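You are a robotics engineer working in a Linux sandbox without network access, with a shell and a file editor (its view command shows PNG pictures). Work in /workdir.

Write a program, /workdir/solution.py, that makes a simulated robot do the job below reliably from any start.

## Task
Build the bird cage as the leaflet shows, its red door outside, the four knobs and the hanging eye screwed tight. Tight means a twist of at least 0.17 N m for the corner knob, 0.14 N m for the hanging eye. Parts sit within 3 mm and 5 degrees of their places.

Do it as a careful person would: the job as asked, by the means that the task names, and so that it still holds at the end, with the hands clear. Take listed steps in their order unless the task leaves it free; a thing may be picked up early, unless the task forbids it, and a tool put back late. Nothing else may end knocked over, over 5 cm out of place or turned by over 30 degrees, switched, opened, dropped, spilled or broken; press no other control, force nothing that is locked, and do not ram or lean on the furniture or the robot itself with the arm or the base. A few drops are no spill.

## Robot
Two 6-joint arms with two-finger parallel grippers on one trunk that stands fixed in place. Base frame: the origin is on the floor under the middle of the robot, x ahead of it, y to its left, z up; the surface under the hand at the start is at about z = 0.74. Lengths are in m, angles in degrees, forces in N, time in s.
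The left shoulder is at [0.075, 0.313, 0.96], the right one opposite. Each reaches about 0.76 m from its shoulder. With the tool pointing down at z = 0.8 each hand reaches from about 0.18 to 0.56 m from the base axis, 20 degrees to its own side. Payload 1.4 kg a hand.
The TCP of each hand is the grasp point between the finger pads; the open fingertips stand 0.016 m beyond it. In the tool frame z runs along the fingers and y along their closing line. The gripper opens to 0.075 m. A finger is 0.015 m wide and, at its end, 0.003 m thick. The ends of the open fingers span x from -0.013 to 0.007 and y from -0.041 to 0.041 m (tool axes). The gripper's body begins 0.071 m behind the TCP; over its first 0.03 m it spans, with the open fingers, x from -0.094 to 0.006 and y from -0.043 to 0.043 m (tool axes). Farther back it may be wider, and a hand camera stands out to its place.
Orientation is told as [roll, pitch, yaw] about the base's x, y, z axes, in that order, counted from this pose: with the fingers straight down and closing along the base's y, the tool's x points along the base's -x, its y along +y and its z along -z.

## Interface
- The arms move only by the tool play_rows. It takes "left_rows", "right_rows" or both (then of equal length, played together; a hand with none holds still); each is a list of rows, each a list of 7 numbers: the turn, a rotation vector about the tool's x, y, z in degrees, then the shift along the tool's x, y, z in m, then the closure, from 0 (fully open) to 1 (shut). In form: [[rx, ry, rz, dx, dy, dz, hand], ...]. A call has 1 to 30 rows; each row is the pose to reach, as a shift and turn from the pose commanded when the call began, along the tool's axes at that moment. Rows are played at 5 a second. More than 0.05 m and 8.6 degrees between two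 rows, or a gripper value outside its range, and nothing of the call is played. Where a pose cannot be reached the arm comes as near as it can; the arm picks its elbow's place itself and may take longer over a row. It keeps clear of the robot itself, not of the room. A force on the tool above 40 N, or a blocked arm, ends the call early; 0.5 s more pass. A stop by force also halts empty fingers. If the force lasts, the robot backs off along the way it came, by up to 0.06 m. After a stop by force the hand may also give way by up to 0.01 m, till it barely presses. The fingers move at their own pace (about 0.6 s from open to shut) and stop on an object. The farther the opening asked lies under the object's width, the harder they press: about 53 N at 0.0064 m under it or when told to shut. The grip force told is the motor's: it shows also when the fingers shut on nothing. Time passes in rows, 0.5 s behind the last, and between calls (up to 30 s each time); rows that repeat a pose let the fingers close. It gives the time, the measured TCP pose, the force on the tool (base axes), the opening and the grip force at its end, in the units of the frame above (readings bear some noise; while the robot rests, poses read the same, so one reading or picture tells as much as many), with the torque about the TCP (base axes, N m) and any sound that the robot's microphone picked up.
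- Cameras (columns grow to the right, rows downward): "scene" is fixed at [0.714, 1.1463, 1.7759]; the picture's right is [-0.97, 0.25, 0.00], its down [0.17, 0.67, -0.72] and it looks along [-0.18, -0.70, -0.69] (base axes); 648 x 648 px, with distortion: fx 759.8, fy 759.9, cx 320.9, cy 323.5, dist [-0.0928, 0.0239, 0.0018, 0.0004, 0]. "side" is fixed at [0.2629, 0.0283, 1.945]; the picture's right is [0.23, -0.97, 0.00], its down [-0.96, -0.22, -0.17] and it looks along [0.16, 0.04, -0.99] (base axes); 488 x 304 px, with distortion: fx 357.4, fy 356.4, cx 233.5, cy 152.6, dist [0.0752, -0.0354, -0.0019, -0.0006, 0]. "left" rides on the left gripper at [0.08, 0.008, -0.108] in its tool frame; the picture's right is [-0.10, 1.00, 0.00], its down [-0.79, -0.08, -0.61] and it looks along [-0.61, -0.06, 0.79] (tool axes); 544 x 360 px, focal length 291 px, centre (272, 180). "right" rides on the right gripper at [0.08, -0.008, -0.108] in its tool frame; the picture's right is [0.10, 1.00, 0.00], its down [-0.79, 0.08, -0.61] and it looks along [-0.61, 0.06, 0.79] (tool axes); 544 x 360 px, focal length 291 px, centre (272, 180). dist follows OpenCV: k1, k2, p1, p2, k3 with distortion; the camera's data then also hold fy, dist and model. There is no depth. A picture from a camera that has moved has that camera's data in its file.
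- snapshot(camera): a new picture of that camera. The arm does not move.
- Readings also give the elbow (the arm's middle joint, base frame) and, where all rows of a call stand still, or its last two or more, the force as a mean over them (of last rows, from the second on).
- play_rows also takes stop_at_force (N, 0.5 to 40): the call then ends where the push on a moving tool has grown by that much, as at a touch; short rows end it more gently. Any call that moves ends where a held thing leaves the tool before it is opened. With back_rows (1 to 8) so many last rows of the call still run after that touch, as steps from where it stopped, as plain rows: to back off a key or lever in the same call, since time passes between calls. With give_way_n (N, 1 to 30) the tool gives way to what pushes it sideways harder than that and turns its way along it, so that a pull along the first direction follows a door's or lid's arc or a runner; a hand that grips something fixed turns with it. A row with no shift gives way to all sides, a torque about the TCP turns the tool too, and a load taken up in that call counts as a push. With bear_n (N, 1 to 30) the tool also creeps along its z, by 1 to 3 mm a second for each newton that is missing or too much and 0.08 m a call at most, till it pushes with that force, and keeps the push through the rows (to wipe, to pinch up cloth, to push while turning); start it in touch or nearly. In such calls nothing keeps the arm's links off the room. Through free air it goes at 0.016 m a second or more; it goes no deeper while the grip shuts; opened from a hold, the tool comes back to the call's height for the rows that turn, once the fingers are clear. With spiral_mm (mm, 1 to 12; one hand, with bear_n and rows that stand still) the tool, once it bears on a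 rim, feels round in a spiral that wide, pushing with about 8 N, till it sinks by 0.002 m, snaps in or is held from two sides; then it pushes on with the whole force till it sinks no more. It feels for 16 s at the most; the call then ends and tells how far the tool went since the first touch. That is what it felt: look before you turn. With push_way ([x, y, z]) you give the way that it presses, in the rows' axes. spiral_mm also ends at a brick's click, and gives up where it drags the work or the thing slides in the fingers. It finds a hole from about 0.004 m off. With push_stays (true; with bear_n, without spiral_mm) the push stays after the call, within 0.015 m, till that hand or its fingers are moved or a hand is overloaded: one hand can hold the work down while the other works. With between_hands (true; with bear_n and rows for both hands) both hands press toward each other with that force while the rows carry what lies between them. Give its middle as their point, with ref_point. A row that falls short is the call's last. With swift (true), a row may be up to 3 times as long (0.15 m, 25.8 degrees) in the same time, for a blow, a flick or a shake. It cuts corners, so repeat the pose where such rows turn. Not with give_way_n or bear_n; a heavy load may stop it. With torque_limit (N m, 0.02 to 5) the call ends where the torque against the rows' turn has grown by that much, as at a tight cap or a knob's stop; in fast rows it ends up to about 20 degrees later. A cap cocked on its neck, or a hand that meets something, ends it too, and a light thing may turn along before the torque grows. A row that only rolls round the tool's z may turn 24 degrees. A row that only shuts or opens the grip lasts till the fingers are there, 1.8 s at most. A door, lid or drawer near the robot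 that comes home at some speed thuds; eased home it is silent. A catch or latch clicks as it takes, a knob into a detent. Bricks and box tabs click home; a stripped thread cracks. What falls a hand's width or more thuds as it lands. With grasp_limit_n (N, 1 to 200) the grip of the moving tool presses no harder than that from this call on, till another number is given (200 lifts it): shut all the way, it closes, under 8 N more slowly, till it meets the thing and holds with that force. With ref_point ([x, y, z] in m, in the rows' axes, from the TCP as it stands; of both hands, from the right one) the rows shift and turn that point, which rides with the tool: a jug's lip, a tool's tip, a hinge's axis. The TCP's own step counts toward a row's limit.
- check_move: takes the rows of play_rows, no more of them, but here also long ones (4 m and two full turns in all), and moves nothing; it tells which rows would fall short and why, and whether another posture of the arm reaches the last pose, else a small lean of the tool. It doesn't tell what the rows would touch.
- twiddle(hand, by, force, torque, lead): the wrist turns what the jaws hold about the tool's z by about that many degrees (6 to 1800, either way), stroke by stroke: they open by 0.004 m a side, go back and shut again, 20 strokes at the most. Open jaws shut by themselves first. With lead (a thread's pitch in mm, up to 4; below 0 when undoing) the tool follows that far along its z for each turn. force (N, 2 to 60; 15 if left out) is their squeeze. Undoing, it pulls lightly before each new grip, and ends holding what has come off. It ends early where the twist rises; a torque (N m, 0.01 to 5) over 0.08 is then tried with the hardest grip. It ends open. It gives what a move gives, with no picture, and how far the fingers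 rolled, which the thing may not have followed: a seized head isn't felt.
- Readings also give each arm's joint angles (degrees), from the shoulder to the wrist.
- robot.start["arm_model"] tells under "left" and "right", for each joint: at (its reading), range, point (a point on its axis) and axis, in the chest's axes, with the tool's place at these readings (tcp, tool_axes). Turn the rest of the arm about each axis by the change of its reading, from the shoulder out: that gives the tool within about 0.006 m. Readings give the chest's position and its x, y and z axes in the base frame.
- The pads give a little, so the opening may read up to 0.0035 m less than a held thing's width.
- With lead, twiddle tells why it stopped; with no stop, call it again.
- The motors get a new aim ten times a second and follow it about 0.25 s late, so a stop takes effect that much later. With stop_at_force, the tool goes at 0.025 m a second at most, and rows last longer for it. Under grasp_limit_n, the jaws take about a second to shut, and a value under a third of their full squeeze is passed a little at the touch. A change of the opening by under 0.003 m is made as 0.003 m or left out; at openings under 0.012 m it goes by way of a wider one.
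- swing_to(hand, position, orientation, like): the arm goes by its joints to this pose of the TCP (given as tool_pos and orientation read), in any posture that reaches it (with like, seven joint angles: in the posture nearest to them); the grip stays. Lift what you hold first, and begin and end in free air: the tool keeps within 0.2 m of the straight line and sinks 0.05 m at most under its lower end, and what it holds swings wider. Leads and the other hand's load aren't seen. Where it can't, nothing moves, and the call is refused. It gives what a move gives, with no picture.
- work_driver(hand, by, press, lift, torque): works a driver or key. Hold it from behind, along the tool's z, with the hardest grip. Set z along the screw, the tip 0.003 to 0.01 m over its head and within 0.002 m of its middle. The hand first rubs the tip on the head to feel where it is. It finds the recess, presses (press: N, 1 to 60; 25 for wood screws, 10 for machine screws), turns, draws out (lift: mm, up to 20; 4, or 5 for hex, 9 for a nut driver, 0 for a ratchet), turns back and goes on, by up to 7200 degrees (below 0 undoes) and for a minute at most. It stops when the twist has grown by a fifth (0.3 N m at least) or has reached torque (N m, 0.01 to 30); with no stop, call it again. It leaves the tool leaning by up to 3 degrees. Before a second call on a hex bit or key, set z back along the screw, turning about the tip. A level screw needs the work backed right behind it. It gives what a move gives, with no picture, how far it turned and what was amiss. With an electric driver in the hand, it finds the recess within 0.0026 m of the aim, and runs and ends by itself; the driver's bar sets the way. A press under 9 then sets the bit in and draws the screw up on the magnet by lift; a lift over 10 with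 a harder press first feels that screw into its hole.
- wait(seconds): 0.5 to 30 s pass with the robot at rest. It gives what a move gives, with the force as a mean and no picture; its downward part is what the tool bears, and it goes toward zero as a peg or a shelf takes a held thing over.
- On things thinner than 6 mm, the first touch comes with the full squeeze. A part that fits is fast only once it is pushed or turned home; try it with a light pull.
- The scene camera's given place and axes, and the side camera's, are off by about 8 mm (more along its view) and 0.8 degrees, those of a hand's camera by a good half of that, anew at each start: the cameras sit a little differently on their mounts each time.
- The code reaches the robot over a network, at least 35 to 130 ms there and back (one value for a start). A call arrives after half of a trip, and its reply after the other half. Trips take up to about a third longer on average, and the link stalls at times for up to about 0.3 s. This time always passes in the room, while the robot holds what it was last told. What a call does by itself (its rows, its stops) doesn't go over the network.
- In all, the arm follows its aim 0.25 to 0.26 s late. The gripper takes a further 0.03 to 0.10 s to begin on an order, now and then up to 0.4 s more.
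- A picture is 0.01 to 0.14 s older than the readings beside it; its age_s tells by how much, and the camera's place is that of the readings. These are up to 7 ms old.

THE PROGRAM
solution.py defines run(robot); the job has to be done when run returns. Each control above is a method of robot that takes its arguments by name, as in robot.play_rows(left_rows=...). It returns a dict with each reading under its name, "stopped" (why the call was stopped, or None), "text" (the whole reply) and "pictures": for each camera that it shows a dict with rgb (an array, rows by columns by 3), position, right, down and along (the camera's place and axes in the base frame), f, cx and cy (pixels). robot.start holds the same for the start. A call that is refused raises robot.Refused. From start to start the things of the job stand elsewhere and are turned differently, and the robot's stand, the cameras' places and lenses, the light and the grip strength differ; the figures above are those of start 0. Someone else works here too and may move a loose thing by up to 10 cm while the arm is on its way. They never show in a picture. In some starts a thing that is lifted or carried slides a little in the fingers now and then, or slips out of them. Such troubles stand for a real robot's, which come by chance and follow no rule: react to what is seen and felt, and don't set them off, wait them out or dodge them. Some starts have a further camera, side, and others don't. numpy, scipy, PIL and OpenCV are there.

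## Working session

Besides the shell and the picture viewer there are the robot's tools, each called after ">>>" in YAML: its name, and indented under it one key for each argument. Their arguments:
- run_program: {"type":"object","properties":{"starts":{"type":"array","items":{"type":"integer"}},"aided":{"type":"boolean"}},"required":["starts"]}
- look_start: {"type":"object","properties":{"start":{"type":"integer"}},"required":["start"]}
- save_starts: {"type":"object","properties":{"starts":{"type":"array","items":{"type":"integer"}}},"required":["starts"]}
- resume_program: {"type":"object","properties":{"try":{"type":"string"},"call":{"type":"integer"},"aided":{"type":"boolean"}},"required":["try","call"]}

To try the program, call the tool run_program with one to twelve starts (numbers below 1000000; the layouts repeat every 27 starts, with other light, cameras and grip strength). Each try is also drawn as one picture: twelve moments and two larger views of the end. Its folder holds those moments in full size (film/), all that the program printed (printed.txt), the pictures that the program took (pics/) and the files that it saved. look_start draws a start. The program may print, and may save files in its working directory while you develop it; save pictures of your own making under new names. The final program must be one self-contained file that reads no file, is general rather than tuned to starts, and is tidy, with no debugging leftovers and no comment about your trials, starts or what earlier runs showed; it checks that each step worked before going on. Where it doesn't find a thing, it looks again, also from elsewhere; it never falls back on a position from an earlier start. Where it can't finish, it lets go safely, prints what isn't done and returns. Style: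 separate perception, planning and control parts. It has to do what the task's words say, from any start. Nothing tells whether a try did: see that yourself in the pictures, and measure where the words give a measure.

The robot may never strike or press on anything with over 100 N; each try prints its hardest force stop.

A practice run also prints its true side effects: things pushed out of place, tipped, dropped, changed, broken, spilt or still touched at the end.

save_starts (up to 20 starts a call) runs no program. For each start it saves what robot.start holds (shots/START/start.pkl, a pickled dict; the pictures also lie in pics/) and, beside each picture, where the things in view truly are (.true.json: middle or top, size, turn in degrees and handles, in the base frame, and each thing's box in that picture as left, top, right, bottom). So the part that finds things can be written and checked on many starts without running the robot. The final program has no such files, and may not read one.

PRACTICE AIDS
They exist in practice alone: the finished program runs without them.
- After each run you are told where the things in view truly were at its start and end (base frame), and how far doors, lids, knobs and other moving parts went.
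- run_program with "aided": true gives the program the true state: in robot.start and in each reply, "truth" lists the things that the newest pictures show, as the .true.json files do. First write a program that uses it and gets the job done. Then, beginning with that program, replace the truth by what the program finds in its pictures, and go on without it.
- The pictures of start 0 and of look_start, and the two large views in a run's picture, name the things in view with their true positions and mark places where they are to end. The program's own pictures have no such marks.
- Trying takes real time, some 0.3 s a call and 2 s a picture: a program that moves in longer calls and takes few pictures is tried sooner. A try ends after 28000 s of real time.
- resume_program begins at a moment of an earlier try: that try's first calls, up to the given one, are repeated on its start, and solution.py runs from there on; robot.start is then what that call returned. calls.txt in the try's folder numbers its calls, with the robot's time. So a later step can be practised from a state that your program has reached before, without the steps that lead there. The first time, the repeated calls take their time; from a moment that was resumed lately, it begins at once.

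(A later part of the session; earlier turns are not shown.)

```bash
cd /workdir; cat src/d_see.py
```

```text
# ---------------------------------------------------------------------------- perception: edges

# For each material: its tone, and how much that varies in brightness, in saturation and in hue.
TONES, TONE_SPREADS = np.hsplit(np.array([
    (4.7, 0.08, -0.12, 0.7, 0.3, 0.2), (4.85, -0.14, 0.06, 0.45, 0.09, 0.04), (4.5, 0.42, -0.37, 0.4, 0.14, 0.06),
    (3.85, 0.32, -0.24, 0.4, 0.15, 0.08), (4.9, 0.25, -0.42, 0.4, 0.09, 0.05), (4.85, 0.21, -0.31, 0.4, 0.1, 0.05),
    (4.45, 0.25, -0.75, 0.5, 0.28, 0.08), (4.4, -0.64, -0.6, 0.4, 0.16, 0.08), (4.45, 0.17, -1.05, 0.45, 0.35, 0.08),
    (4.5, 0.86, -0.14, 0.4, 0.2, 0.07), (3.9, 0.03, -0.06, 0.5, 0.08, 0.06), (5.2, 0.05, -0.1, 0.4, 0.08, 0.06),
    (3.4, 0.2, -0.15, 0.5, 0.2, 0.1)]), 2)
GREY = np.array([0.03, -0.08])
PALM_ROW = 283


def tone(rgb):
    """Log brightness and two log colour ratios: light and colour cast only add to these."""
    logs = np.log(rgb + 12.0)
    return np.stack([logs @ (0.3, 0.5, 0.2), logs[..., 0] - logs[..., 1], logs[..., 2] - logs[..., 1]], -1)


class Picture:
    """A picture free of distortion, with the place that the robot gives for its camera."""

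    def __init__(self, data):
        self.f, self.centre = float(data["f"]), np.array([data["cx"], data["cy"]], float) - 0.5
        self.rgb = np.asarray(data["rgb"])
        self.height, self.width = self.rgb.shape[:2]
        valid = np.ones((self.height, self.width), np.uint8)
        if data.get("dist") is not None:
            K = np.array([[self.f, 0, self.centre[0]], [0, self.f, self.centre[1]], [0, 0, 1]])
            given = K.copy()
            given[1, 1] = data.get("fy", self.f)
            maps = cv2.initUndistortRectifyMap(given, np.array(data["dist"], float), None, K,
                                               (self.width, self.height), cv2.CV_32FC1)
            self.rgb = cv2.remap(self.rgb, *maps, cv2.INTER_CUBIC)
            valid = cv2.remap(valid, *maps, cv2.INTER_NEAREST)
        self.sight = cv2.erode(valid, np.ones((5, 5), np.uint8), borderValue=0) * np.float32(99)
        self.smooth = cv2.GaussianBlur(self.rgb.astype(np.float32), (0, 0), 0.6)
        axes = np.array([data["right"], data["down"], data["along"]], float).T
        self.given = pose(data["position"], Rotation.from_matrix(axes).as_matrix())

    def project(self, points):
        """Pixels of points given in the camera's frame."""
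        return points[..., :2] / np.maximum(points[..., 2:], 1e-3) * self.f + self.centre

    def rays(self, pixels):
        flat = (np.asarray(pixels, float) - self.centre) / self.f
        return np.concatenate([flat, np.ones_like(flat[..., :1])], -1)

    def hide(self, centres, radii):
        """Notes that balls of the robot, given in the camera's frame, block the sight."""
        blocked = np.full_like(self.sight, 99)
        for i in np.argsort(-centres[:, 2]):
            if centres[i, 2] > 0.02:
                size = self.f * radii[i] * np.linalg.norm(centres[i]) / centres[i, 2] ** 2 + 2
                cv2.circle(blocked, tuple(np.round(self.project(centres[i])).astype(int)), int(size), centres[i, 2], -1)
        self.sight = np.minimum(self.sight, blocked)

    def shows(self, pixels, depth):
        """Whether points at these pixels and depths are in the picture and not behind the robot."""
        u, v = np.round(pixels).astype(int).T
        inside = (u >= 0) & (v >= 0) & (u < self.width) & (v < self.height)
        return inside & (self.sight[v * inside, u * inside] > depth)


class Tracer:
    """Casts a picture's rays at shapes whose poses are given in the camera's frame."""

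    def __init__(self, picture, placed):
        self.picture = picture
        self.first = np.cumsum([0] + [len(s.kind) for s, _ in placed])
        self.R = np.concatenate([T[:3, :3] @ s.R for s, T in placed])
        self.origin = -np.einsum("nji,nj->ni", self.R, np.vstack([apply(T, s.centre) for s, T in placed]))
        self.kind, self.half, self.bore, self.material = (
            np.concatenate([getattr(s, name) for s, _ in placed]) for name in ("kind", "half", "bore", "material"))
        corners = np.concatenate([apply(T, s.corners) for s, T in placed])
        pixels = picture.project(corners)
        self.lo, self.hi = pixels.min(1), pixels.max(1)
        self.ahead = corners[..., 2].max(1) > 0

    def cast(self, pixels):
        """For each pixel the solid that is hit (-1 for none), its depth and the normal there."""
        near = (self.hi >= pixels.min(0, initial=9999)) & (self.lo <= pixels.max(0, initial=0))
        live = np.flatnonzero(self.ahead & near.all(1))
        lo, hi, u, v = self.lo[live], self.hi[live], pixels[:, :1], pixels[:, 1:]
        ray, j = np.nonzero((u >= lo[:, 0]) & (u <= hi[:, 0]) & (v >= lo[:, 1]) & (v <= hi[:, 1]))
        j = live[j]
        o, half, kind = self.origin[j], self.half[j], self.kind[j]
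        d = np.einsum("nji,nj->ni", self.R[j], self.picture.rays(pixels)[ray]) + 1e-12
        enter, leave = (-np.sign(d) * half - o) / d, (np.sign(d) * half - o) / d
        near, far = enter.max(1), leave.min(1)
        keep = np.flatnonzero((near < far) & (near > 0))
        ray, j, o, d, half, kind, near, far = (a[keep] for a in (ray, j, o, d, half, kind, near, far))
        face = enter[keep].argmax(1)
        normal = np.eye(3)[face] * -np.sign(d)
        k = np.flatnonzero(kind != BOX)
        flat = np.where((kind[k] == TUBE)[:, None], (1.0, 1.0, 0.0), 1.0)
        of, df = o[k] * flat, d[k] * flat
        a, b, c = (df * df).sum(1), (of * df).sum(1), (of * of).sum(1)
        outer, inner = b * b - a * (c - half[k, 0] ** 2), b * b - a * (c - self.bore[j[k]] ** 2)
        t_in, t_out = (-b - np.sqrt(np.abs(outer))) / a, (-b + np.sqrt(np.abs(outer))) / a
        t = np.maximum(near[k], t_in)
        hollow = (inner > 0) & (np.abs(t + b / a) < np.sqrt(np.abs(inner)) / a)
        t = np.where(hollow, (-b + np.sqrt(np.abs(inner))) / a, t)
        curved, radial = t > near[k], (of + t[:, None] * df) * np.where(hollow, -1, 1)[:, None]
        normal[k[curved]] = radial[curved] / np.linalg.norm(radial[curved], axis=1, keepdims=True)
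        near[k] = np.where((outer > 0) & (t < np.minimum(far[k], t_out)), t, np.inf)
        order = np.argsort(-near)
        order = order[np.isfinite(near[order])]
        best = np.full(len(pixels), -1)
        best[ray[order]] = order
        hit = best >= 0
        solid, depth, normals = np.full(len(pixels), -1), np.full(len(pixels), 9.0), np.zeros((len(pixels), 3))
        solid[hit], depth[hit] = j[best[hit]], near[best[hit]]
        normals[hit] = np.einsum("nij,nj->ni", self.R[solid[hit]], normal[best[hit]])
        return solid, depth, normals

    def render(self):
        """The material and the depth at each pixel."""
        height, width = self.picture.height, self.picture.width
        material, depth = np.zeros((height // 2, width // 2), np.uint8), np.zeros((height // 2, width // 2), np.float32)
        for top, left in itertools.product(range(0, height // 2, 40), range(0, width // 2, 40)):
            v, u = np.mgrid[top:min(top + 40, height // 2), left:min(left + 40, width // 2)].reshape(2, -1)
            solid, depth[v, u], _ = self.cast(np.column_stack([u, v]) * 2 + 0.5)
            material[v, u] = np.where(solid >= 0, self.material[solid], UNKNOWN)
        return [cv2.resize(image, (width, height), interpolation=cv2.INTER_NEAREST) for image in (material, depth)]


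class Marks:
    """Points on the visible edges of placed shapes, with the steps of tone expected across them."""

    def __init__(self, picture, placed, chosen):
        self.picture = picture
        columns = [self.scatter(i, *placed[i]) for i in chosen]
        self.body, self.solid, self.point, run = map(np.concatenate, zip(*columns))
        self.aim(run)
        self.keep(picture.shows(self.pixel, self.point[:, 2]))
        self.sort_out(Tracer(picture, placed))

    def scatter(self, index, shape, T):
        """Marks at even spacing along the part of a shape's outline that lies in the picture."""
        A, B, solid, facing = shape.outline(inv(T)[:3, 3])
        a, b = apply(T, A), apply(T, B)
        f, w, h = self.picture.f, self.picture.width * 0.52, self.picture.height * 0.52
        start, end = np.zeros(len(A)), np.ones(len(A))
        for plane, least in (((0, 0, 1), 0.02), ((f, 0, w), 0), ((-f, 0, w), 0), ((0, f, h), 0), ((0, -f, h), 0)):
            da, db = a @ plane - least, b @ plane - least
            cut = da / (da - db + 1e-12)
            start, end = np.where(da < 0, np.maximum(start, cut), start), np.where(db < 0, np.minimum(end, cut), end)
            facing = facing & ((da > 0) | (db > 0))
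        first, last = (a + (b - a) * share[:, None] for share in (start, end))
        length = np.linalg.norm(self.picture.project(last) - self.picture.project(first), axis=1) * (facing & (end > start))
        spacing = np.clip(length.sum() / 250, 1.5, 7)
        count = (length / spacing + np.arange(len(A)) * 0.618 % 1).astype(int)
        line = np.repeat(np.arange(len(A)), count)
        share = (np.arange(len(line)) - np.repeat(np.cumsum(count) - count, count) + 0.5) / count[line]
        share = share * first[line, 2] / (share * first[line, 2] + (1 - share) * last[line, 2])
        return np.full(len(line), index), solid[line], first[line] + (last - first)[line] * share[:, None], (b - a)[line]

    def aim(self, run):
        self.pixel = self.picture.project(self.point)
        along = self.picture.project(self.point + 1e-3 * run) - self.pixel
        self.normal = along[:, ::-1] * (1, -1) / (np.linalg.norm(along, axis=1, keepdims=True) + 1e-12)

    def keep(self, chosen):
        for name, value in list(vars(self).items()):
            if isinstance(value, np.ndarray):
                setattr(self, name, value[chosen])

    def sort_out(self, tracer):
        """Drops marks that are hidden or lie on no real edge."""
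        n = len(self.pixel)
        reach = np.clip(0.0009 * self.picture.f / self.point[:, 2:], 0.35, 1.0)
        pixels = np.vstack([self.pixel - reach * self.normal, self.pixel + reach * self.normal])
        solid, depth, normal = tracer.cast(pixels)
        material = np.where((solid >= 0) & self.picture.shows(pixels, depth), tracer.material[solid], UNKNOWN).reshape(2, n)
        own = solid.reshape(2, n) == tracer.first[self.body] + self.solid
        behind = depth.reshape(2, n) - self.point[:, 2]
        slack = 0.0015 + 3 * reach[:, 0] * self.point[:, 2] / self.picture.f
        visible = own.any(0) & (own | (behind > -slack)).all(0)
        crease = (normal[:n] * normal[n:]).sum(1) < 0.7
        apart = (~own & (behind > 0.004)).any(0)
        self.sides, self.outward = material.T, own[0] - 1.0 * own[1]
        self.keep(visible & (crease | apart | (material[0] != material[1])))

    def search(self, reach, count=4):
        """Along each mark's normal, the offsets of the likeliest edges and how well each fits."""
        step = 0.5 if reach <= 6 else 1.0
        margin = int(round(2 / step))
        offsets = np.arange(-int(reach / step) - margin, int(reach / step) + margin + 1) * step
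        grid = self.pixel[:, None] + offsets[:, None] * self.normal[:, None]
        side = self.normal[:, None, ::-1] * (1.2, -1.2)
        strips = [cv2.remap(self.picture.smooth, (grid + k * side).astype(np.float32), None, cv2.INTER_LINEAR,
                            borderMode=cv2.BORDER_REPLICATE) for k in (-1, 0, 1)]
        profile, lag = sum(strips) / 3, int(round(1 / step))
        slope = np.zeros(profile.shape[:2])
        slope[:, lag:-lag] = np.linalg.norm(profile[:, 2 * lag:] - profile[:, :-2 * lag], axis=2)
        inner = slope[:, margin:-margin]
        before, after = slope[:, margin - 1:-margin - 1], slope[:, margin + 1:-margin + 1]
        row, col = np.nonzero((inner > before) & (inner >= after) & (inner > 6))
        top, before, after = inner[row, col], before[row, col], after[row, col]
        offset = offsets[col + margin] + step * 0.5 * (before - after) / (before + after - 2 * top)
        first, second = profile[row, col], profile[row, col + 2 * margin]
        contrast = top / (np.linalg.norm(first + second, axis=1) / 2 + 60)
        aslant = np.linalg.norm(strips[2][row, col + margin] - strips[0][row, col + margin], axis=1) / (1.2 * top)
        fit = np.tanh(contrast / 0.15) * np.exp(-(aslant / 0.6) ** 2) * self.agreement(row, tone(second) - tone(first))
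        fit *= self.picture.shows(grid[row, col + margin], self.point[row, 2])
        order = np.lexsort((-fit, row))
        rank = np.arange(len(row)) - np.searchsorted(row[order], row[order])
        order, rank = order[rank < count], rank[rank < count]
        self.offsets, self.fits = np.zeros((2, len(self.pixel), count))
        self.offsets[row[order], rank], self.fits[row[order], rank] = offset[order], fit[order]

    def agreement(self, row, seen):
        """How well seen steps of tone agree with those between the materials on a mark's two sides."""
        sides = self.sides[row]
        scale = np.array([0.45, 0.12, 0.12])
        expected, seen = (TONES[sides[:, 1]] - TONES[sides[:, 0]]) / scale, seen / scale
        size = (expected ** 2).sum(1)
        share = np.clip((seen * expected).sum(1) / (size + 1e-9), 0.4, 1.4)
        miss = ((seen - share[:, None] * expected) ** 2).sum(1) / (1.5 + 0.06 * size)
        fit = np.exp(-0.5 * miss) * np.where(sides[:, 0] == sides[:, 1], 0.6, 1.0)
        return np.where((sides == UNKNOWN).any(1), 0.5, fit)

    def slopes(self, rows, origin):
        """How fast marks move along their normals, in pixels, as their body shifts and turns about a point."""
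        point, normal = self.point[rows], self.normal[rows]
        pull = np.column_stack([normal, -(normal * point[:, :2]).sum(1) / point[:, 2]]) * self.picture.f / point[:, 2:]
        return np.hstack([pull, np.cross(point - origin, pull)])

    def seek(self, slopes, mean, precision, reach, rng):
        """The move of the marks' body, within reach, that brings most of them onto edges."""
        rows = rng.permutation(len(slopes))[:300]
        slopes, metric = slopes[rows], slopes.T @ slopes / len(slopes)
        cells, moves = np.arange(-int(reach) - 1, int(reach) + 2), np.zeros((1, 6))
        for jitter in reach / 3 * np.array([1, 0.4, 0.25, 0.15, 0.1, 0.06]):
            near = (cells[:, None] - self.offsets[rows, None]) / max(min(jitter, reach / 6), 1)
            table = (self.fits[rows, None] / (1 + near ** 2)).max(2) * (np.abs(cells) <= reach)
            root = np.linalg.cholesky(np.linalg.inv(precision + 2 * metric / jitter ** 2))
            count = 1500 if len(moves) == 1 else 600
            moves = np.vstack([moves, moves[rng.integers(len(moves), size=count)] + rng.normal(size=(count, 6)) @ root.T])
            hits = np.clip(np.rint(moves @ slopes.T).astype(int) - cells[0], 0, len(cells) - 1)
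            score = table[np.arange(len(rows)), hits].sum(1) - 0.25 * ((moves - mean) @ precision * (moves - mean)).sum(1)
            moves = moves[np.argsort(-score)[:25]]
        return moves[0]

    def settle(self, rows, slopes, mean, precision, move, widths):
        """Robust least squares for the move of the marks' body; gives it with the edges' evidence."""
        offsets, fits, index = self.offsets[rows], self.fits[rows], np.arange(len(rows))
        scale = MM * self.picture.f / self.point[rows, 2]
        heading = np.floor(np.arctan2(*self.normal[rows].T) * 4 / math.pi + 0.5).astype(int) % 4
        edge = np.unique((self.body[rows] * 100 + self.solid[rows]) * 4 + heading, return_inverse=True)[1]
        swell = self.outward[rows] * np.hypot(0.25, 0.1 * scale)
        slopes, move = np.column_stack([slopes, swell]), np.append(move, 0)
        for width in widths:
            weights = fits / (1 + ((offsets - (slopes @ move)[:, None]) / width) ** 2) ** 2
            best = weights.argmax(1)
            weight = weights[index, best]
            trust = weight / (0.15 * width ** 2 + np.bincount(edge, weight)[edge] * (0.12 ** 2 + (0.1 * scale) ** 2))
            H, b = slopes.T @ (slopes * trust[:, None]), slopes.T @ (trust * offsets[index, best])
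            H[6, 6] += 1
            sharpness, pull = H[:6, :6] - np.outer(H[6, :6], H[6, :6]) / H[6, 6], b[:6] - H[6, :6] * b[6] / H[6, 6]
            move[:6] = np.linalg.solve(sharpness + precision, pull + precision @ mean)
            move[6] = (b[6] - H[6, :6] @ move[:6]) / H[6, 6]
        return Evidence(move[:6], sharpness, pull, self.support(rows, slopes @ move, 1 + 0.15 * scale), len(rows))

    def support(self, rows, shifts, width):
        """The share of the expected edges that are there."""
        found = (self.fits[rows] / (1 + ((self.offsets[rows] - shifts[:, None]) / width[:, None]) ** 2) ** 2).max(1)
        due = self.due(rows)
        return float((found * due).sum() / (due * np.maximum(due, 0.5)).sum())

    def due(self, rows):
        """How surely each mark's edge shows in a picture."""
        sides = self.sides[rows]
        return np.where(sides[:, 0] == sides[:, 1], 0.25, np.where((sides == UNKNOWN).any(1), 0.5, 1.0))


Evidence = collections.namedtuple("Evidence", "move sharpness pull support count")


class FingerMarks(Marks):
    """Marks on the outline of a hand's own open fingers, which are darker than what lies behind them."""

    def __init__(self, picture, tool, opening):
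        self.picture, lines = picture, []
        z, front, back, thick, setback = FINGER[:-1].T * MM
        for k in PAIR:
            outer = np.column_stack([front, k * (thick + opening / 2), z])
            inner = np.column_stack([back, k * (setback + opening / 2), z])
            lines += [(a, b, (0, k, 0)) for a, b in zip(outer, outer[1:])] + [(a, b, (0, -k, 0)) for a, b in zip(inner, inner[1:])]
            lines.append(((front[0], k * opening / 2, z[0]), outer[0], EZ))
        a, b, out = (np.repeat(column, 6, axis=0) for column in zip(*lines))
        local = a + (b - a) * (np.arange(len(a))[:, None] % 6 + 0.5) / 6
        self.point, self.solid, self.body = apply(tool, local), np.arange(len(a)) // 6, np.zeros(len(a), int)
        self.aim((b - a) @ tool[:3, :3].T)
        self.normal *= np.sign(((picture.project(apply(tool, local + MM * out)) - self.pixel) * self.normal).sum(1))[:, None]
        self.sides, self.outward = np.tile((BLACK, TABLE), (len(a), 1)), np.full(len(a), 0.3)

    def agreement(self, row, seen):
        return np.tanh(np.maximum(seen[:, 0], 0) / 0.4)


def fit_body(make_marks, T, covariance, reach, rng):
    """Fits a rigid body, from coarse to fine, whose pose in the camera's frame is expected to be T."""
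    precision, guess = np.linalg.inv(covariance), T
    while True:
        marks, mean, move = make_marks(guess), gap(T, guess), np.zeros(6)
        rows = np.arange(len(marks.pixel))
        if len(rows) < 6:
            return guess, None
        marks.search(reach, 6 if reach > 6 else 3)
        slopes = marks.slopes(rows, guess[:3, 3])
        if reach <= 4:
            return guess, marks.settle(rows, slopes, mean, precision, move, (1.5, 1.0, 0.8, 0.8))
        move = marks.seek(slopes, mean, precision, reach, rng)
        guess = nudge(guess, marks.settle(rows, slopes, mean, precision, move, np.full(3, max(reach / 10, 1))).move)
        reach = max(reach / 2.5, 4)
```

```bash
cd /workdir; cat src/e_kit.py
```

```text
# ---------------------------------------------------------------------------- geometry: the kit

PAIR = (-1, 1)
QUADRANTS = tuple(itertools.product(PAIR, PAIR))


def base_shape():
    shape = Shape().box((-115, 115), (-85, 85), (0, 14), WOOD)
    for k in PAIR:
        shape.box((-90, 90), (60 * k, 80 * k), (14, 22.4), WOOD).box((90 * k, 110 * k), (-60, 60), (14, 22.4), WOOD)
    for k, j in QUADRANTS:
        shape.tube((100 * k, 70 * j, 14), (100 * k, 70 * j, 196), 2, BRASS, rims=False)
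    return shape


def tray_shape():
    shape = Shape().box((-86, 86), (-56, 56), (0, 3.8), GREEN)
    for k in PAIR:
        shape.box((-89, 89), (56 * k, 59 * k), (0, 15.6), GREEN).box((86 * k, 89 * k), (-56, 56), (0, 15.6), GREEN)
        shape.tube((28 * k, 22 * k, 3.8), (28 * k, 22 * k, 26), 9.25, GREEN, 6.4)
        shape.tube((60 * k, -31 * k, 3.8), (60 * k, -31 * k, 11.4), 19.7, GREEN, 17.1)
    return shape


def cup_shape():
    return Shape().tube((0, 0, 0), (0, 0, 30), 16, YELLOW, 14).tube((0, 0, 0), (0, 0, 2), 14, YELLOW, edges=False)


def perch_shape():
    return Shape().tube((0, 0, 0), (0, 0, 73), 4.8, CANE).tube((-30, 0, 73), (30, 0, 73), 6, CANE)


def post_shape():
    shape = Shape().box((-6.6, 6.6), (-6.6, 6.6), (0, 160), DARK)
    for k, j in QUADRANTS:
        shape.box((3.7 * k, 10 * k), (3.7 * j, 10 * j), (0, 160), DARK)
    return shape


def bar_places(count):
    return (np.arange(count) - (count - 1) / 2) * 12.05


def panel_shape(half, bars, gateway=0.0):
    shape, inner = Shape(), half - 8.2
    for k in PAIR:
        shape.box((inner * k, half * k), (-3, 3), (0, 151), WOOD)
    for z in ((0, 10.7), (74.6, 79.3), (137.9, 151)):
        shape.box((-inner, inner), (-3, 3), z, WOOD)
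    for x in bar_places(bars):
        shape.tube((x, 0, 79.3 if abs(x) < gateway else 10.7), (x, 0, 137.9), 1.4, CANE, rims=False, edges=False)
    return shape


def doorway_shape():
    shape = panel_shape(93, 13, 30)
    for k in PAIR:
        shape.box((21 * k, 32 * k), (-3, 3), (10.7, 74.6), WOOD, edges=False)
        shape.box((22 * k, 32 * k), (-13, -3), (0, 62), WOOD, edges=False)
    return shape


def door_shape():
    shape = Shape().box((-18, 18), (-2, 2), (0, 8), RED).box((-18, 18), (-2, 2), (50, 66), RED)
    for k in PAIR:
        shape.box((18 * k, 26 * k), (-2, 2), (0, 66), RED)
    for x in (-9, 0, 9):
        shape.tube((x, 0, 8), (x, 0, 50), 1.4, CANE, rims=False, edges=False)
    return shape.box((-7, 7), (-22, -2), (52, 66), RED)


def roof_shape():
    shape = Shape().box((-51.2, 51.2), (-7.6, 7.6), (36.7, 52.5), WOOD).tube((0, 0, 52.5), (0, 0, 63), 2.4, BRASS, rims=False)
    for k in PAIR:
        shape.box((-115, 115), (58 * k, 85 * k), (0, 7.1), WOOD).box((88 * k, 115 * k), (-58, 58), (0, 7.1), WOOD)
        for share in np.linspace(-1, 1, 13):
            shape.tube((81 * share, 60 * k, 7), (48 * share, 6 * k, 38), 1.4, CANE, rims=False, edges=False)
        for share in np.linspace(-1, 1, 8):
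            shape.tube((90 * k, 48 * share, 7), (50 * k, 5 * share, 38), 1.4, CANE, rims=False, edges=False)
    for k, j in QUADRANTS:
        shape.tube((100 * k, 70 * j, 7.1), (100 * k, 70 * j, 7.15), 3, HOLE)
    return shape


def knob_shape():
    shape = Shape().tube((0, 0, 0), (0, 0, 16), 11, DARK).tube((0, 0, 16), (0, 0, 21), 5, DARK, edges=False)
    return shape.ball((0, 0, 24), 5, DARK)


def eye_shape():
    shape, angles = Shape().tube((0, 0, 0), (0, 0, 12), 10, BRASS), np.arange(17) * math.pi / 8
    ring = np.stack([14 * np.sin(angles), 0 * angles, 26 + 14 * np.cos(angles)], 1)
    for a, b in zip(ring, ring[1:]):
        shape.tube(a, b, 2.2, BRASS, rims=False)
    return shape


def rack_shape():
    """The rack, seen from the long panel's slot."""
    shape = Shape().box((-290.6, 30), (-110.3, 185.8), (0, 8), PINE)
    for (x, half), (k, j) in itertools.product(((0, 93), (-60, 93), (-120, 63), (-180, 63)), QUADRANTS):
        shape.box((x + 3.7 * j, x + 10.5 * j), ((half - 9.5) * k, (half + 2) * k), (8, 48), PINE)
    for x in (-120, -200):
        shape.tube((x, 148, 8), (x, 148, 24.3), 12.2, PINE, 6.4)
    for y in (85, 28.3, -28.3, -85):
        shape.tube((-250, y, 8), (-250, y, 48), 2, BRASS, edges=False)
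    for y in (124.5, 157.7):
        shape.box((-11, 5), (y - 5, y + 5), (8, 26), PINE, edges=False)
    return shape


def table_shape():
    return Shape().box((-350, 350), (-600, 600), (-25, 0), TABLE)


def leaflet_shape():
    return Shape().box((0, 306), (-211, 211), (-1, 0), PAPER, rot_y(-60 * DEG))


def pinch(centre, across, width, cost=0.0, force=53, gaps=(30, 12), flat=True):
    """A place to hold a part: where the pads meet it (mm), their closing line, and the gaps to come in with."""
    return np.array(centre, float) * MM, unit(across), width * MM, cost, force, np.array(gaps) * MM, flat


def around(count):
    return [(math.cos(a), math.sin(a), 0) for a in np.arange(count) * math.pi / count]


def panel_pinches(half, bars):
    rails = [pinch((x, 0, 144), EY, 6, abs(x) / 60, gaps=(24, 14)) for x in np.linspace(12 - half, half - 12, 7)]
    stiles = [pinch(((half - 5) * k, 0, z), EY, 6, 1.5, gaps=(24, 14)) for k in PAIR for z in (130, 77)]
    span = 3 if bars % 2 else 4
    return rails + stiles + [pinch((0, 0, z), EX, 12.05 * (span - 1) + 2.8, 2.0, 30, (5,), False) for z in (122, 104)]


class Grasp:
    """The tool's pose in a part's frame, with the pinch that it makes."""

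    def __init__(self, tool, hold, opening, cost):
        self.tool, self.opening, self.cost = tool, min(opening, FULL_OPENING), cost
        self.centre, self.across, self.width, _, self.force, _, self.flat = self.hold = hold


Hold = collections.namedtuple("Hold", "hand grasp")


class Kind:
    """A sort of part: its shape, its symmetry, the ways it can lie and the ways to hold it."""

    def __init__(self, shape, folds=1, ups=(EZ,), stands=0, pinches=()):
        self.shape, self.pinches = shape.done(), pinches
        self.twins = [pose(R=rot_z(2 * math.pi * k / folds)) for k in range(folds)]
        self.middle = (shape.lo + shape.hi) / 2
        self.radius = np.linalg.norm(shape.hi - shape.lo) / 2
        self.points, self.normals, self.materials, self.area = shape.skin(1500, np.random.default_rng(0))
        self.rests = [self.resting(align(up, EZ)) for up in ups]
        self.stands = self.rests[:stands]

    def resting(self, R):
        """The pose in which the part, turned by R, lies on the plane z = 0 with its middle over the origin."""
        return pose(-(R @ self.middle) * (1, 1, 0) - (self.points @ R[2]).min() * EZ, R)

    def balls(self):
        return self.shape.cover(min(0.015, self.radius / 2.5))

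    def grasps(self):
        """Every pinch from every side from which the hand gets at it without touching the part."""
        hand, found = Kinematics("left"), []
        for hold in self.pinches:
            centre, across, width, cost, _, gaps, _ = hold
            palm = hand.balls[hand.link == 6]
            balls = np.vstack([hand.fingers(width + gaps[-1]), hand.fingers(width + 0.004), palm + (0, 0, 0, 0.004),
                               palm * (1, -1, 1, 1) + (0, 0, 0, 0.004)])
            for angle, flip, depth in itertools.product(np.arange(24) * 15 * DEG, PAIR, (0.0, 0.005, 0.010)):
                tool = pose(centre, align(EY, across * flip) @ rot_y(angle)) @ pose(-depth * EZ)
                if (self.shape.distance(apply(tool, balls[:, :3])) > balls[:, 3]).all():
                    found += [Grasp(tool, hold, width + slack, cost + 30 * abs(depth - 0.003) + 0.3 * (slack < gaps[0]))
                              for slack in gaps]
        return found

    def nearest_twin(self, T, other):
        """Of the poses that look the same as T, the one that is turned least from another."""
        return max((T @ twin for twin in self.twins), key=lambda U: np.trace(U[:3, :3].T @ other[:3, :3]))


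FLAT = (EY, -EY)
KINDS = {
    "table": Kind(table_shape()),
    "leaflet": Kind(leaflet_shape()),
    "rack": Kind(rack_shape()),
    "base": Kind(base_shape(), 2, pinches=[
        pinch((x, 70 * k, 19.5), EY, 20, gaps=(24, 14)) for x in (-55, 0, 55) for k in PAIR] + [
        pinch((100 * k, y, 19.5), EX, 20, gaps=(24, 14)) for y in (-25, 25) for k in PAIR]),
    "tray": Kind(tray_shape(), 2, stands=1, pinches=[
        pinch((28 * k, 22 * k, 19), across, 18.5, flat=False, gaps=(22,)) for k in PAIR for across in around(12)]),
    "cup": Kind(cup_shape(), 24, (EZ, EX, -EZ), 1, [pinch((0, 0, 21), across, 32, 0, 18, (26, 12), False)
                                                   for across in around(12)]),
    "perch": Kind(perch_shape(), 2, (EZ, *FLAT), pinches=[
        pinch((0, 0, 73), EY, 12, gaps=(24, 12)), pinch((0, 0, 73), EX, 60, 0.3, gaps=(15,))] + [
        pinch((0, 0, 52), across, 9.6, 0.6, flat=False, gaps=(24, 12)) for across in around(6)]),
    "post": Kind(post_shape(), 4, (EZ, EX), pinches=[
        pinch((0, 0, z), across, 20, abs(z - 125) / 100, gaps=(26, 14)) for z in (80, 105, 125, 145) for across in (EX, EY)]),
    "short": Kind(panel_shape(63, 8), 2, (EZ, EY), pinches=panel_pinches(63, 8)),
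    "long": Kind(panel_shape(93, 13), 2, (EZ, EY), pinches=panel_pinches(93, 13)),
    "doorway": Kind(doorway_shape(), 1, (EZ, EY, (0, -1, 0.1)), pinches=panel_pinches(93, 13)),
    "door": Kind(door_shape(), 1, ((0, math.sin(69 * DEG), math.cos(69 * DEG)), -EY), pinches=[
        pinch((0, -14, 59), EX, 14, gaps=(22, 12))] + [pinch((0, 0, z), EX, 52, 0.4, 35, (20, 12)) for z in (14, 33, 56)] + [
        pinch((x, 0, z), EY, 4, 0.8, gaps=(20,)) for x, z in ((0, 5), (-21, 33), (21, 33), (-18, 58), (18, 58))]),
    "roof": Kind(roof_shape(), 2, stands=1, pinches=[pinch((x, 0, 47), EY, 15.2, abs(x) / 60, gaps=(20,)) for x in (-24, 0, 24)] + [
        pinch((0, 0, 60.5), across, 4.8, 2.0, flat=False, gaps=(20,)) for across in around(6)]),
    "knob": Kind(knob_shape(), 24, (EX, EZ), pinches=[pinch((0, 0, 9), across, 21.5, flat=False, gaps=(24, 12))
                                                     for across in around(12)]),
    "eye": Kind(eye_shape(), 2, ((0, 1, -0.2), EZ), pinches=[
        pinch((0, 0, 7), across, 19.5, flat=False, gaps=(24, 12)) for across in around(12)] + [
        pinch((0, 0, 27), EY, 4.4, 0.3, gaps=(22,)), pinch((0, 0, 26), EX, 32.4, 0.8, flat=False, gaps=(22, 12))]),
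}


def slot(x, y, z, yaw=0):
    return flat_pose(x * MM, y * MM, yaw * DEG, z * MM)


# Where the rack keeps its parts.
SLOTS = {"long": slot(0, 0, 8, -90), "doorway": slot(-60, 0, 8, -90), "short 1": slot(-180, 0, 8, -90), "short 2": slot(-120, 0, 8, -90),
         "perch 1": slot(-200, 148, 8, -90), "perch 2": slot(-120, 148, 8, -90), "post 1": slot(-250, -85, 8),
         "post 2": slot(-250, -28.3, 8), "post 3": slot(-250, 28.3, 8), "post 4": slot(-250, 85, 8)}
FULL_RACK = Kind(functools.reduce(lambda shape, name: shape.include(KINDS[name.split()[0]].shape, SLOTS[name]), SLOTS, rack_shape()))
# Where the parts belong: in the base's frame, with the doorway on its -y side.
SEATS = {"tray": [slot(0, 0, 14)], "cup": [slot(60 * k, -31 * k, 17.8) for k in PAIR],
         "perch": [slot(28 * k, 22 * k, 17.8, 90) for k in PAIR], "post": [slot(100 * k, 70 * j, 14) for k, j in QUADRANTS],
         "short": [slot(100 * k, 0, 22.4, 90) for k in PAIR], "long": [slot(0, 70, 22.4)], "doorway": [slot(0, -70, 22.4)],
         "door": [slot(0, -75.5, 30.4)], "roof": [slot(0, 0, 174)], "eye": [slot(0, 0, 226.5)],
         "knob": [slot(100 * k, 70 * j, 181.1) for k, j in QUADRANTS]}
# How far above its seat a part first meets what guides it there, in mm.
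MOUTHS = {"tray": 8.4, "cup": 7.6, "perch": 22.2, "post": 182, "short": 151.6, "long": 151.6, "doorway": 151.6, "door": 54,
          "roof": 22, "knob": 14.9, "eye": 10.5}
# The table's block with the walls behind it, in the table's frame; the robot's stand; all that may stand on the table.
SURROUNDS = (Shape().box((-350, 350), (-600, 600), (-700, -25), TABLE).box((350, 450), (-900, 900), (-700, 900), TABLE)
             .box((-900, 450), (-700, -600), (-700, 900), TABLE).done())
STAND = Shape().box((-130, 150), (-460, 460), (0, 895), BLACK).tube((-50, 0, 0), (-50, 0, 1900), 50, BLACK).done()
UNSEEN = Shape().box((240, 1000), (-900, 900), (0, 945), TABLE).box((700, 1000), (-900, 900), (0, 1030), TABLE).done()
```

```bash
cd /workdir; cat src/f_world.py
```

```text
# ---------------------------------------------------------------------------- perception: the model of the room

STATE_SIZE = 240
ON_TABLE = spread((1, 1, 0.15), (0.05, 0.05, 1))
SUPPORTED = 0.16


class Belief:
    """One Gaussian over the errors of all that is estimated: arms, cameras and things."""

    def __init__(self):
        self.cov, self.owners, self.used = np.zeros((STATE_SIZE, STATE_SIZE)), [], 0

    def add(self, owner, covariance):
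        span = slice(self.used, self.used + len(covariance))
        self.cov[span, span], self.used = covariance, span.stop
        self.owners.append(owner)
        return span

    def renew(self, span, slopes, noise):
        """Makes a span of the errors a linear function of the present errors, plus noise."""
        rows = slopes @ self.cov
        self.cov[span], self.cov[:, span] = rows, rows.T
        self.cov[span, span] = rows @ slopes.T + noise

    def learn(self, slopes, sharpness, pull):
        """Takes in a measurement of slopes @ errors, given by its information matrix and vector."""
        cross = self.cov @ slopes.T
        gain = np.linalg.inv(np.eye(len(pull)) + sharpness @ slopes @ cross)
        change = cross @ gain @ pull
        self.cov -= cross @ gain @ sharpness @ cross.T
        self.cov = (self.cov + self.cov.T) / 2
        for owner in self.owners:
            owner.correct(change[owner.span])


class Room:
    """The base frame."""

    def pose(self):
        return np.eye(4)

    def slopes(self):
        """How the pose shifts and turns with the belief's errors."""
        return np.zeros((6, STATE_SIZE))

    def seen_from(self, other):
        """The pose in another frame, and its slopes there."""
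        T, F = self.pose(), other.pose()
        return inv(F) @ T, twice(F[:3, :3].T) @ (self.slopes() - lever(T[:3, 3] - F[:3, 3]) @ other.slopes())


class Frame(Room):
    """A frame that rides on a parent, at a pose that is estimated."""

    def __init__(self, belief, parent, local, covariance):
        self.belief, self.parent, self.local = belief, parent, local
        self.span = belief.add(self, covariance)

    def pose(self):
        return self.parent.pose() @ self.local

    def slopes(self):
        R = self.parent.pose()[:3, :3]
        slopes = lever(R @ self.local[:3, 3]) @ self.parent.slopes()
        slopes[:, self.span] += twice(R)
        return slopes

    def correct(self, change):
        self.local = nudge(self.local, change)

    def reset(self, parent, local, covariance):
        self.parent, self.local = parent, local
        self.belief.renew(self.span, np.zeros((6, STATE_SIZE)), covariance)

    def attach(self, parent):
        self.local, slopes = self.seen_from(parent)
        self.parent = parent
        self.belief.renew(self.span, slopes, 0)

    def loosen(self, covariance, about=(0, 0, 0)):
        """Allows for an unseen move about one of its own points, given along the parent's axes."""
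        carry = lever(-self.local[:3, :3] @ about)
        self.belief.cov[self.span, self.span] += carry @ covariance @ carry.T


class Tool(Room):
    """An arm's true tool frame: its joints are off by offsets, drift, sag and backlash, its foot by a pose."""

    DRIFT = np.array([0.05, 0.04, 0.04, 0.05, 0.06, 0.06]) * DEG

    def __init__(self, belief, hand):
        self.belief, self.arm, self.hand = belief, Kinematics(hand), hand
        self.arm.foot = nudge(self.arm.foot, np.array([0, 0, 0, 0.1, -0.9, 0]) * DEG)
        self.errors = np.array([np.zeros(6), np.zeros(6), (0, 0.05, 0.1, 0.35, 1.7, 0), (-0.15, -0.02, 0, 0, -0.05, -0.02)]) * DEG
        sizes = np.concatenate([np.array([0.7, 0.7, 0.7, 3.5, 1.5, 2.7]) * DEG, self.DRIFT,
                                np.array([0, 0.04, 0.1, 0.3, 0.5, 0.3, 0.05, 0.02, 0.02, 0.02, 0.04, 0.03]) * DEG,
                                np.full(3, 0.006), np.array([0.3, 0.5, 0.05]) * DEG])
        root = np.diag(sizes)
        working = self.arm.inverse(pose((0.4, 0.25 * self.arm.side, 0.85), TOOL_DOWN))
        root[24:27, :6] = -self.arm.jacobian(working)[:3] * sizes[:6]
        self.span = belief.add(self, root @ root.T)
        self.reading, self.lash, self.opening, self.cache = working, np.zeros(6), FULL_OPENING, None

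    def read(self, reading, opening, way=()):
        """Takes in new readings of the joints, which got there by the given way."""
        steps = np.diff(np.vstack([self.reading, *way, reading]), axis=0)
        for step in steps[:-1] if len(way) else steps:
            self.lash = np.clip(self.lash + step / (0.3 * DEG), -1, 1)
        kept = math.exp(-np.linalg.norm(steps, axis=1).sum() / (15 * DEG))
        drift = slice(self.span.start + 6, self.span.start + 12)
        self.belief.renew(drift, kept * np.eye(STATE_SIZE)[drift], (1 - kept ** 2) * np.diag(self.DRIFT ** 2))
        self.errors[1] *= kept
        self.reading, self.opening, self.cache = reading, opening, None

    def strain(self, size):
        """Allows for the links' bending under a new load or a touch."""
        drift = slice(self.span.start + 6, self.span.start + 12)
        self.belief.cov[drift, drift] += np.diag((size * np.array([0.5, 0.3, 0.3, 0.6, 1, 1])) ** 2)

    def state(self):
        if self.cache is None:
            weight = self.arm.weight(self.reading + self.errors[0])
            factors = np.array([np.ones(6), np.ones(6), weight, self.lash])
            q = self.reading + (factors * self.errors).sum(0)
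            T, slopes = self.arm.forward(q), np.zeros((6, STATE_SIZE))
            slopes[:, self.span] = np.hstack([np.tile(self.arm.jacobian(q), 4) * factors.ravel(),
                                              lever(T[:3, 3] - self.arm.foot[:3, 3])])
            self.cache = q, T, slopes
        return self.cache

    def joints(self):
        return self.state()[0]

    def pose(self):
        return self.state()[1]

    def slopes(self):
        return self.state()[2]

    def readings_at(self, q, lash=0.0):
        """What the joints read when they truly stand at q."""
        return q - self.errors[0] - self.errors[1] - self.errors[2] * self.arm.weight(q) - self.errors[3] * lash

    def correct(self, change):
        self.errors += change[:24].reshape(4, 6)
        self.arm.foot, self.cache = nudge(self.arm.foot, change[24:]), None


class Thing(Frame):
    """A part of the kit or of the furniture."""

    def __init__(self, belief, parent, name):
        super().__init__(belief, parent, np.eye(4), ON_TABLE)
        self.name, self.kind = name, KINDS[name.split()[0]]
        self.known, self.fitted, self.grasp = False, False, None

    def middle(self):
        return apply(self.pose(), self.kind.middle)


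class World:
    """What is known of the arms, the cameras and the things, and how pictures improve on it."""

    COUNTS = {"cup": 2, "perch": 2, "post": 4, "short": 2, "knob": 4}

    def __init__(self):
        self.belief, self.room, self.rng = Belief(), Room(), np.random.default_rng(1)
        self.tools = {hand: Tool(self.belief, hand) for hand in HANDS}
        self.cameras = {hand: Frame(self.belief, tool, tool.arm.mount, spread((3, 3, 4.5), 0.3)) for hand, tool in self.tools.items()}
        names = [f"{kind} {k + 1}" if kind in self.COUNTS else kind for kind in KINDS for k in range(self.COUNTS.get(kind, 1))]
        self.things = {name: Thing(self.belief, self.room, name) for name in names}

    def known(self):
        return [thing for thing in self.things.values() if thing.known]

    def all(self, kind):
        return [thing for thing in self.things.values() if thing.kind is KINDS[kind]]

    def held(self, hand):
        return next((thing for thing in self.known() if thing.parent is self.tools[hand]), None)

    def hold(self, thing):
        """The hold that a hand has on a thing, as it now sits in the fingers."""
        return Hold(thing.parent.hand, Grasp(inv(thing.local), thing.grasp.hold, thing.grasp.opening, 0.0))

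    def take(self, name, data):
        """Makes a picture of a camera's data, with the robot blanked out."""
        picture = Picture(data)
        if name not in self.cameras:
            self.cameras[name] = Frame(self.belief, self.room, picture.given, spread(9, 0.7))
        picture.name, picture.camera, picture.place = name, self.cameras[name], self.cameras[name].pose()
        self.blank_out(picture, {hand: tool.joints() for hand, tool in self.tools.items()})
        return picture

    def blank_out(self, picture, joints):
        for hand, tool in self.tools.items():
            centres, radii = tool.arm.body(joints[hand], tool.opening)
            slopes = tool.seen_from(picture.camera)[1][:3]
            doubt = 1.5 * math.sqrt(np.linalg.eigvalsh(slopes @ self.belief.cov @ slopes.T)[-1])
            first = len(tool.arm.balls) if hand == picture.name else 0
            picture.hide(apply(inv(picture.place), centres[0, first:]), 1.2 * radii[first:] + doubt + 0.5 * MM)
        if picture.name in HANDS:
            picture.sight[PALM_ROW:] = 0

    def foresee(self, hand, q, camera, thing, group):
        """How far off, across its way down, a thing would be known to be after a hand's view of it and a group."""
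        picture = Picture(dict(rgb=np.zeros((360, 544, 3), np.uint8), f=291, cx=272, cy=180, position=camera[:3, 3],
                               right=camera[:3, 0], down=camera[:3, 1], along=camera[:3, 2]))
        picture.name, picture.camera, picture.place = hand, self.cameras[hand], camera
        self.blank_out(picture, {name: q if name == hand else tool.joints() for name, tool in self.tools.items()})
        things = self.known()
        placed = [(one.kind.shape, inv(camera) @ one.pose()) for one in things]
        marks = Marks(picture, placed, [i for i, one in enumerate(things) if one is thing or one in group])
        marks.offsets, marks.fits = np.zeros((len(marks.pixel), 1)), 0.6 * marks.due(slice(None))[:, None] ** 2
        T, error = inv(camera) @ thing.pose(), np.zeros((6, 6))
        for rows in map(np.flatnonzero, (marks.body == things.index(thing), marks.body != things.index(thing))):
            weak = np.linalg.inv(spread(10, 5))
            seen = marks.settle(rows, marks.slopes(rows, T[:3, 3]), np.zeros(6), weak, np.zeros(6), (0.8,)).sharpness if len(rows) else 0
            error += np.linalg.inv(seen + weak) + self.floor(picture, T)
        slopes = twice(group[0].pose()[:3, :3]) @ thing.seen_from(group[0])[1]
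        turn = twice(camera[:3, :3])
        after = np.linalg.inv(np.linalg.inv(slopes @ self.belief.cov @ slopes.T + spread(0.1, 0.05)) + np.linalg.inv(turn @ error @ turn.T))
        ends = [lever(thing.pose()[:3, :3] @ (corner * (1, 1, 0)))[:2] for corner in (thing.kind.shape.lo, thing.kind.shape.hi)]
        return math.sqrt(np.mean([np.trace(end @ after @ end.T) for end in ends]))

    def sight_fingers(self, hand, data):
        """Learns from the outline of a hand's open fingers how its camera sits on it."""
        picture, tool = Picture(data), self.tools[hand]
        T, slopes = tool.seen_from(self.cameras[hand])
        guess, evidence = fit_body(lambda U: FingerMarks(picture, U, tool.opening), T, slopes @ self.belief.cov @ slopes.T,
                                   36, self.rng)
        if evidence.support > 0.45:
            self.take_in(T, slopes, guess, evidence, spread(0.15, 0.15))
        return evidence.support

    def take_in(self, T, slopes, guess, evidence, floor):
        """Takes in the evidence of edges that were sought round a guess, trusting it less where it surprises."""
        expected = slopes @ self.belief.cov @ slopes.T
        pull = evidence.pull - evidence.sharpness @ gap(T, guess)
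        move = expected @ np.linalg.solve(np.eye(6) + evidence.sharpness @ (expected + floor), pull)
        surprise = move @ np.linalg.solve(expected + 1e-12 * np.eye(6), move)
        soften = np.linalg.inv(np.eye(6) + evidence.sharpness @ (floor + max(surprise / 16 - 1, 0) * expected))
        self.belief.learn(slopes, soften @ evidence.sharpness, soften @ pull)

    def placed(self, picture, things):
        into = inv(picture.camera.pose())
        return [(thing.kind.shape, into @ thing.pose()) for thing in things]

    def blur(self, marks, rows, slopes, origin):
        """By how many pixels marks may be off."""
        rates = marks.slopes(rows, origin)
        return math.sqrt(np.mean(rates @ (slopes @ self.belief.cov @ slopes.T) * rates) * 6)

    def observe(self, picture, only=None):
        """Fits the known things to a picture; gives the support that each thing in view finds there."""
        things, supports, leaders = self.known(), {}, set()
        pending = [i for i, thing in enumerate(things) if only is None or thing in only]
        while pending:
            placed = self.placed(picture, things)
            marks = Marks(picture, placed, pending)
            rows = {i: np.flatnonzero(marks.body == i) for i in pending}
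            pending = [i for i in pending if len(rows[i]) >= 10]
            blurs = {i: self.blur(marks, rows[i], things[i].seen_from(picture.camera)[1], placed[i][1][:3, 3]) for i in pending}
            done = sorted((i for i in pending if blurs[i] < 1.6), key=lambda i: -len(rows[i]))
            if done:
                marks.search(4, 3)
                for i in done:
                    supports[things[i]] = self.refine(marks, rows[i], things[i], placed[i][1])
            elif pending:
                lead = min(pending, key=lambda i: blurs[i] / len(rows[i]) ** 2)
                into = twice(inv(picture.camera.pose())[:3, :3] @ things[lead].pose()[:3, :3])
                group = [i for i in pending if i == lead or lead not in leaders and self.blur(
                    marks, rows[i], into @ things[i].seen_from(things[lead])[1], placed[i][1][:3, 3]) < min(3, blurs[lead] / 2)]
                support = self.lock(picture, things[lead], placed, lead, group, blurs[lead])
                leaders.add(lead)
                if len(group) == 1:
                    supports[things[lead]], done = support, [lead]
            pending = [i for i in pending if i not in done]
        picture.place = picture.camera.pose()
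        return supports

    def floor(self, picture, T):
        """The part of a fit's error that more edges do not lessen."""
        distance = max(np.linalg.norm(T[:3, 3]), 0.1)
        return spread(0.05 + 0.12 * distance / picture.f / MM, 0.05)

    def refine(self, marks, rows, thing, guess):
        T, slopes = thing.seen_from(marks.picture.camera)
        mean, precision = gap(T, guess), np.linalg.inv(slopes @ self.belief.cov @ slopes.T + self.floor(marks.picture, T))
        evidence = marks.settle(rows, marks.slopes(rows, guess[:3, 3]), mean, precision, mean, (2, 1.4, 1, 0.8, 0.8))
        if evidence.support > SUPPORTED:
            self.take_in(T, slopes, guess, evidence, self.floor(marks.picture, T))
        return evidence.support

    def lock(self, picture, thing, placed, lead, group, blur):
        """Seeks a thing whose place is in doubt, together with those that are well known relative to it."""
        T, slopes = thing.seen_from(picture.camera)

        def make_marks(U):
            carry = U @ inv(T)
            return Marks(picture, [(shape, carry @ V if i in group else V) for i, (shape, V) in enumerate(placed)], group)

        floor = self.floor(picture, T) * (1 if len(group) == 1 else 9)
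        guess, evidence = fit_body(make_marks, T, slopes @ self.belief.cov @ slopes.T + floor, min(3.5 * blur, 60), self.rng)
        if evidence and evidence.support > SUPPORTED:
            self.take_in(T, slopes, guess, evidence, floor)
        return evidence.support if evidence else 0.0

    def grip(self, thing, hold):
        """Notes that a hand has shut on a thing, which the pads have then squared and centred."""
        tool, grasp = self.tools[hold.hand], hold.grasp
        thing.attach(tool)
        thing.grasp, thing.fitted = grasp, False
        tool.strain(0.2 * DEG)
        thing.loosen(spread((0.7, 2, 0.7), (3, 1.5, 3)), grasp.centre)
        centre, across = apply(thing.local, grasp.centre), thing.local[:3, :3] @ grasp.across
        slopes = np.zeros((3, STATE_SIZE))
        slopes[:, thing.span] = np.vstack([lever(centre - thing.local[:3, 3])[1], lever(across)[[0, 2]] * (0, 0, 0, 1, 1, 1)])
        sharpness = np.diag(np.array([0.4 * MM, *[(1 if grasp.flat else 3) * DEG] * 2]) ** -2)
        self.belief.learn(slopes, sharpness, -sharpness @ (centre[1], across[0], across[2]))

    def expect(self, thing, parent, local, covariance):
        """Takes in that a thing must be near a pose in another frame."""
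        T, slopes = thing.seen_from(parent)
        sharpness = np.linalg.inv(covariance)
        self.belief.learn(slopes, sharpness, sharpness @ gap(local, T))
```

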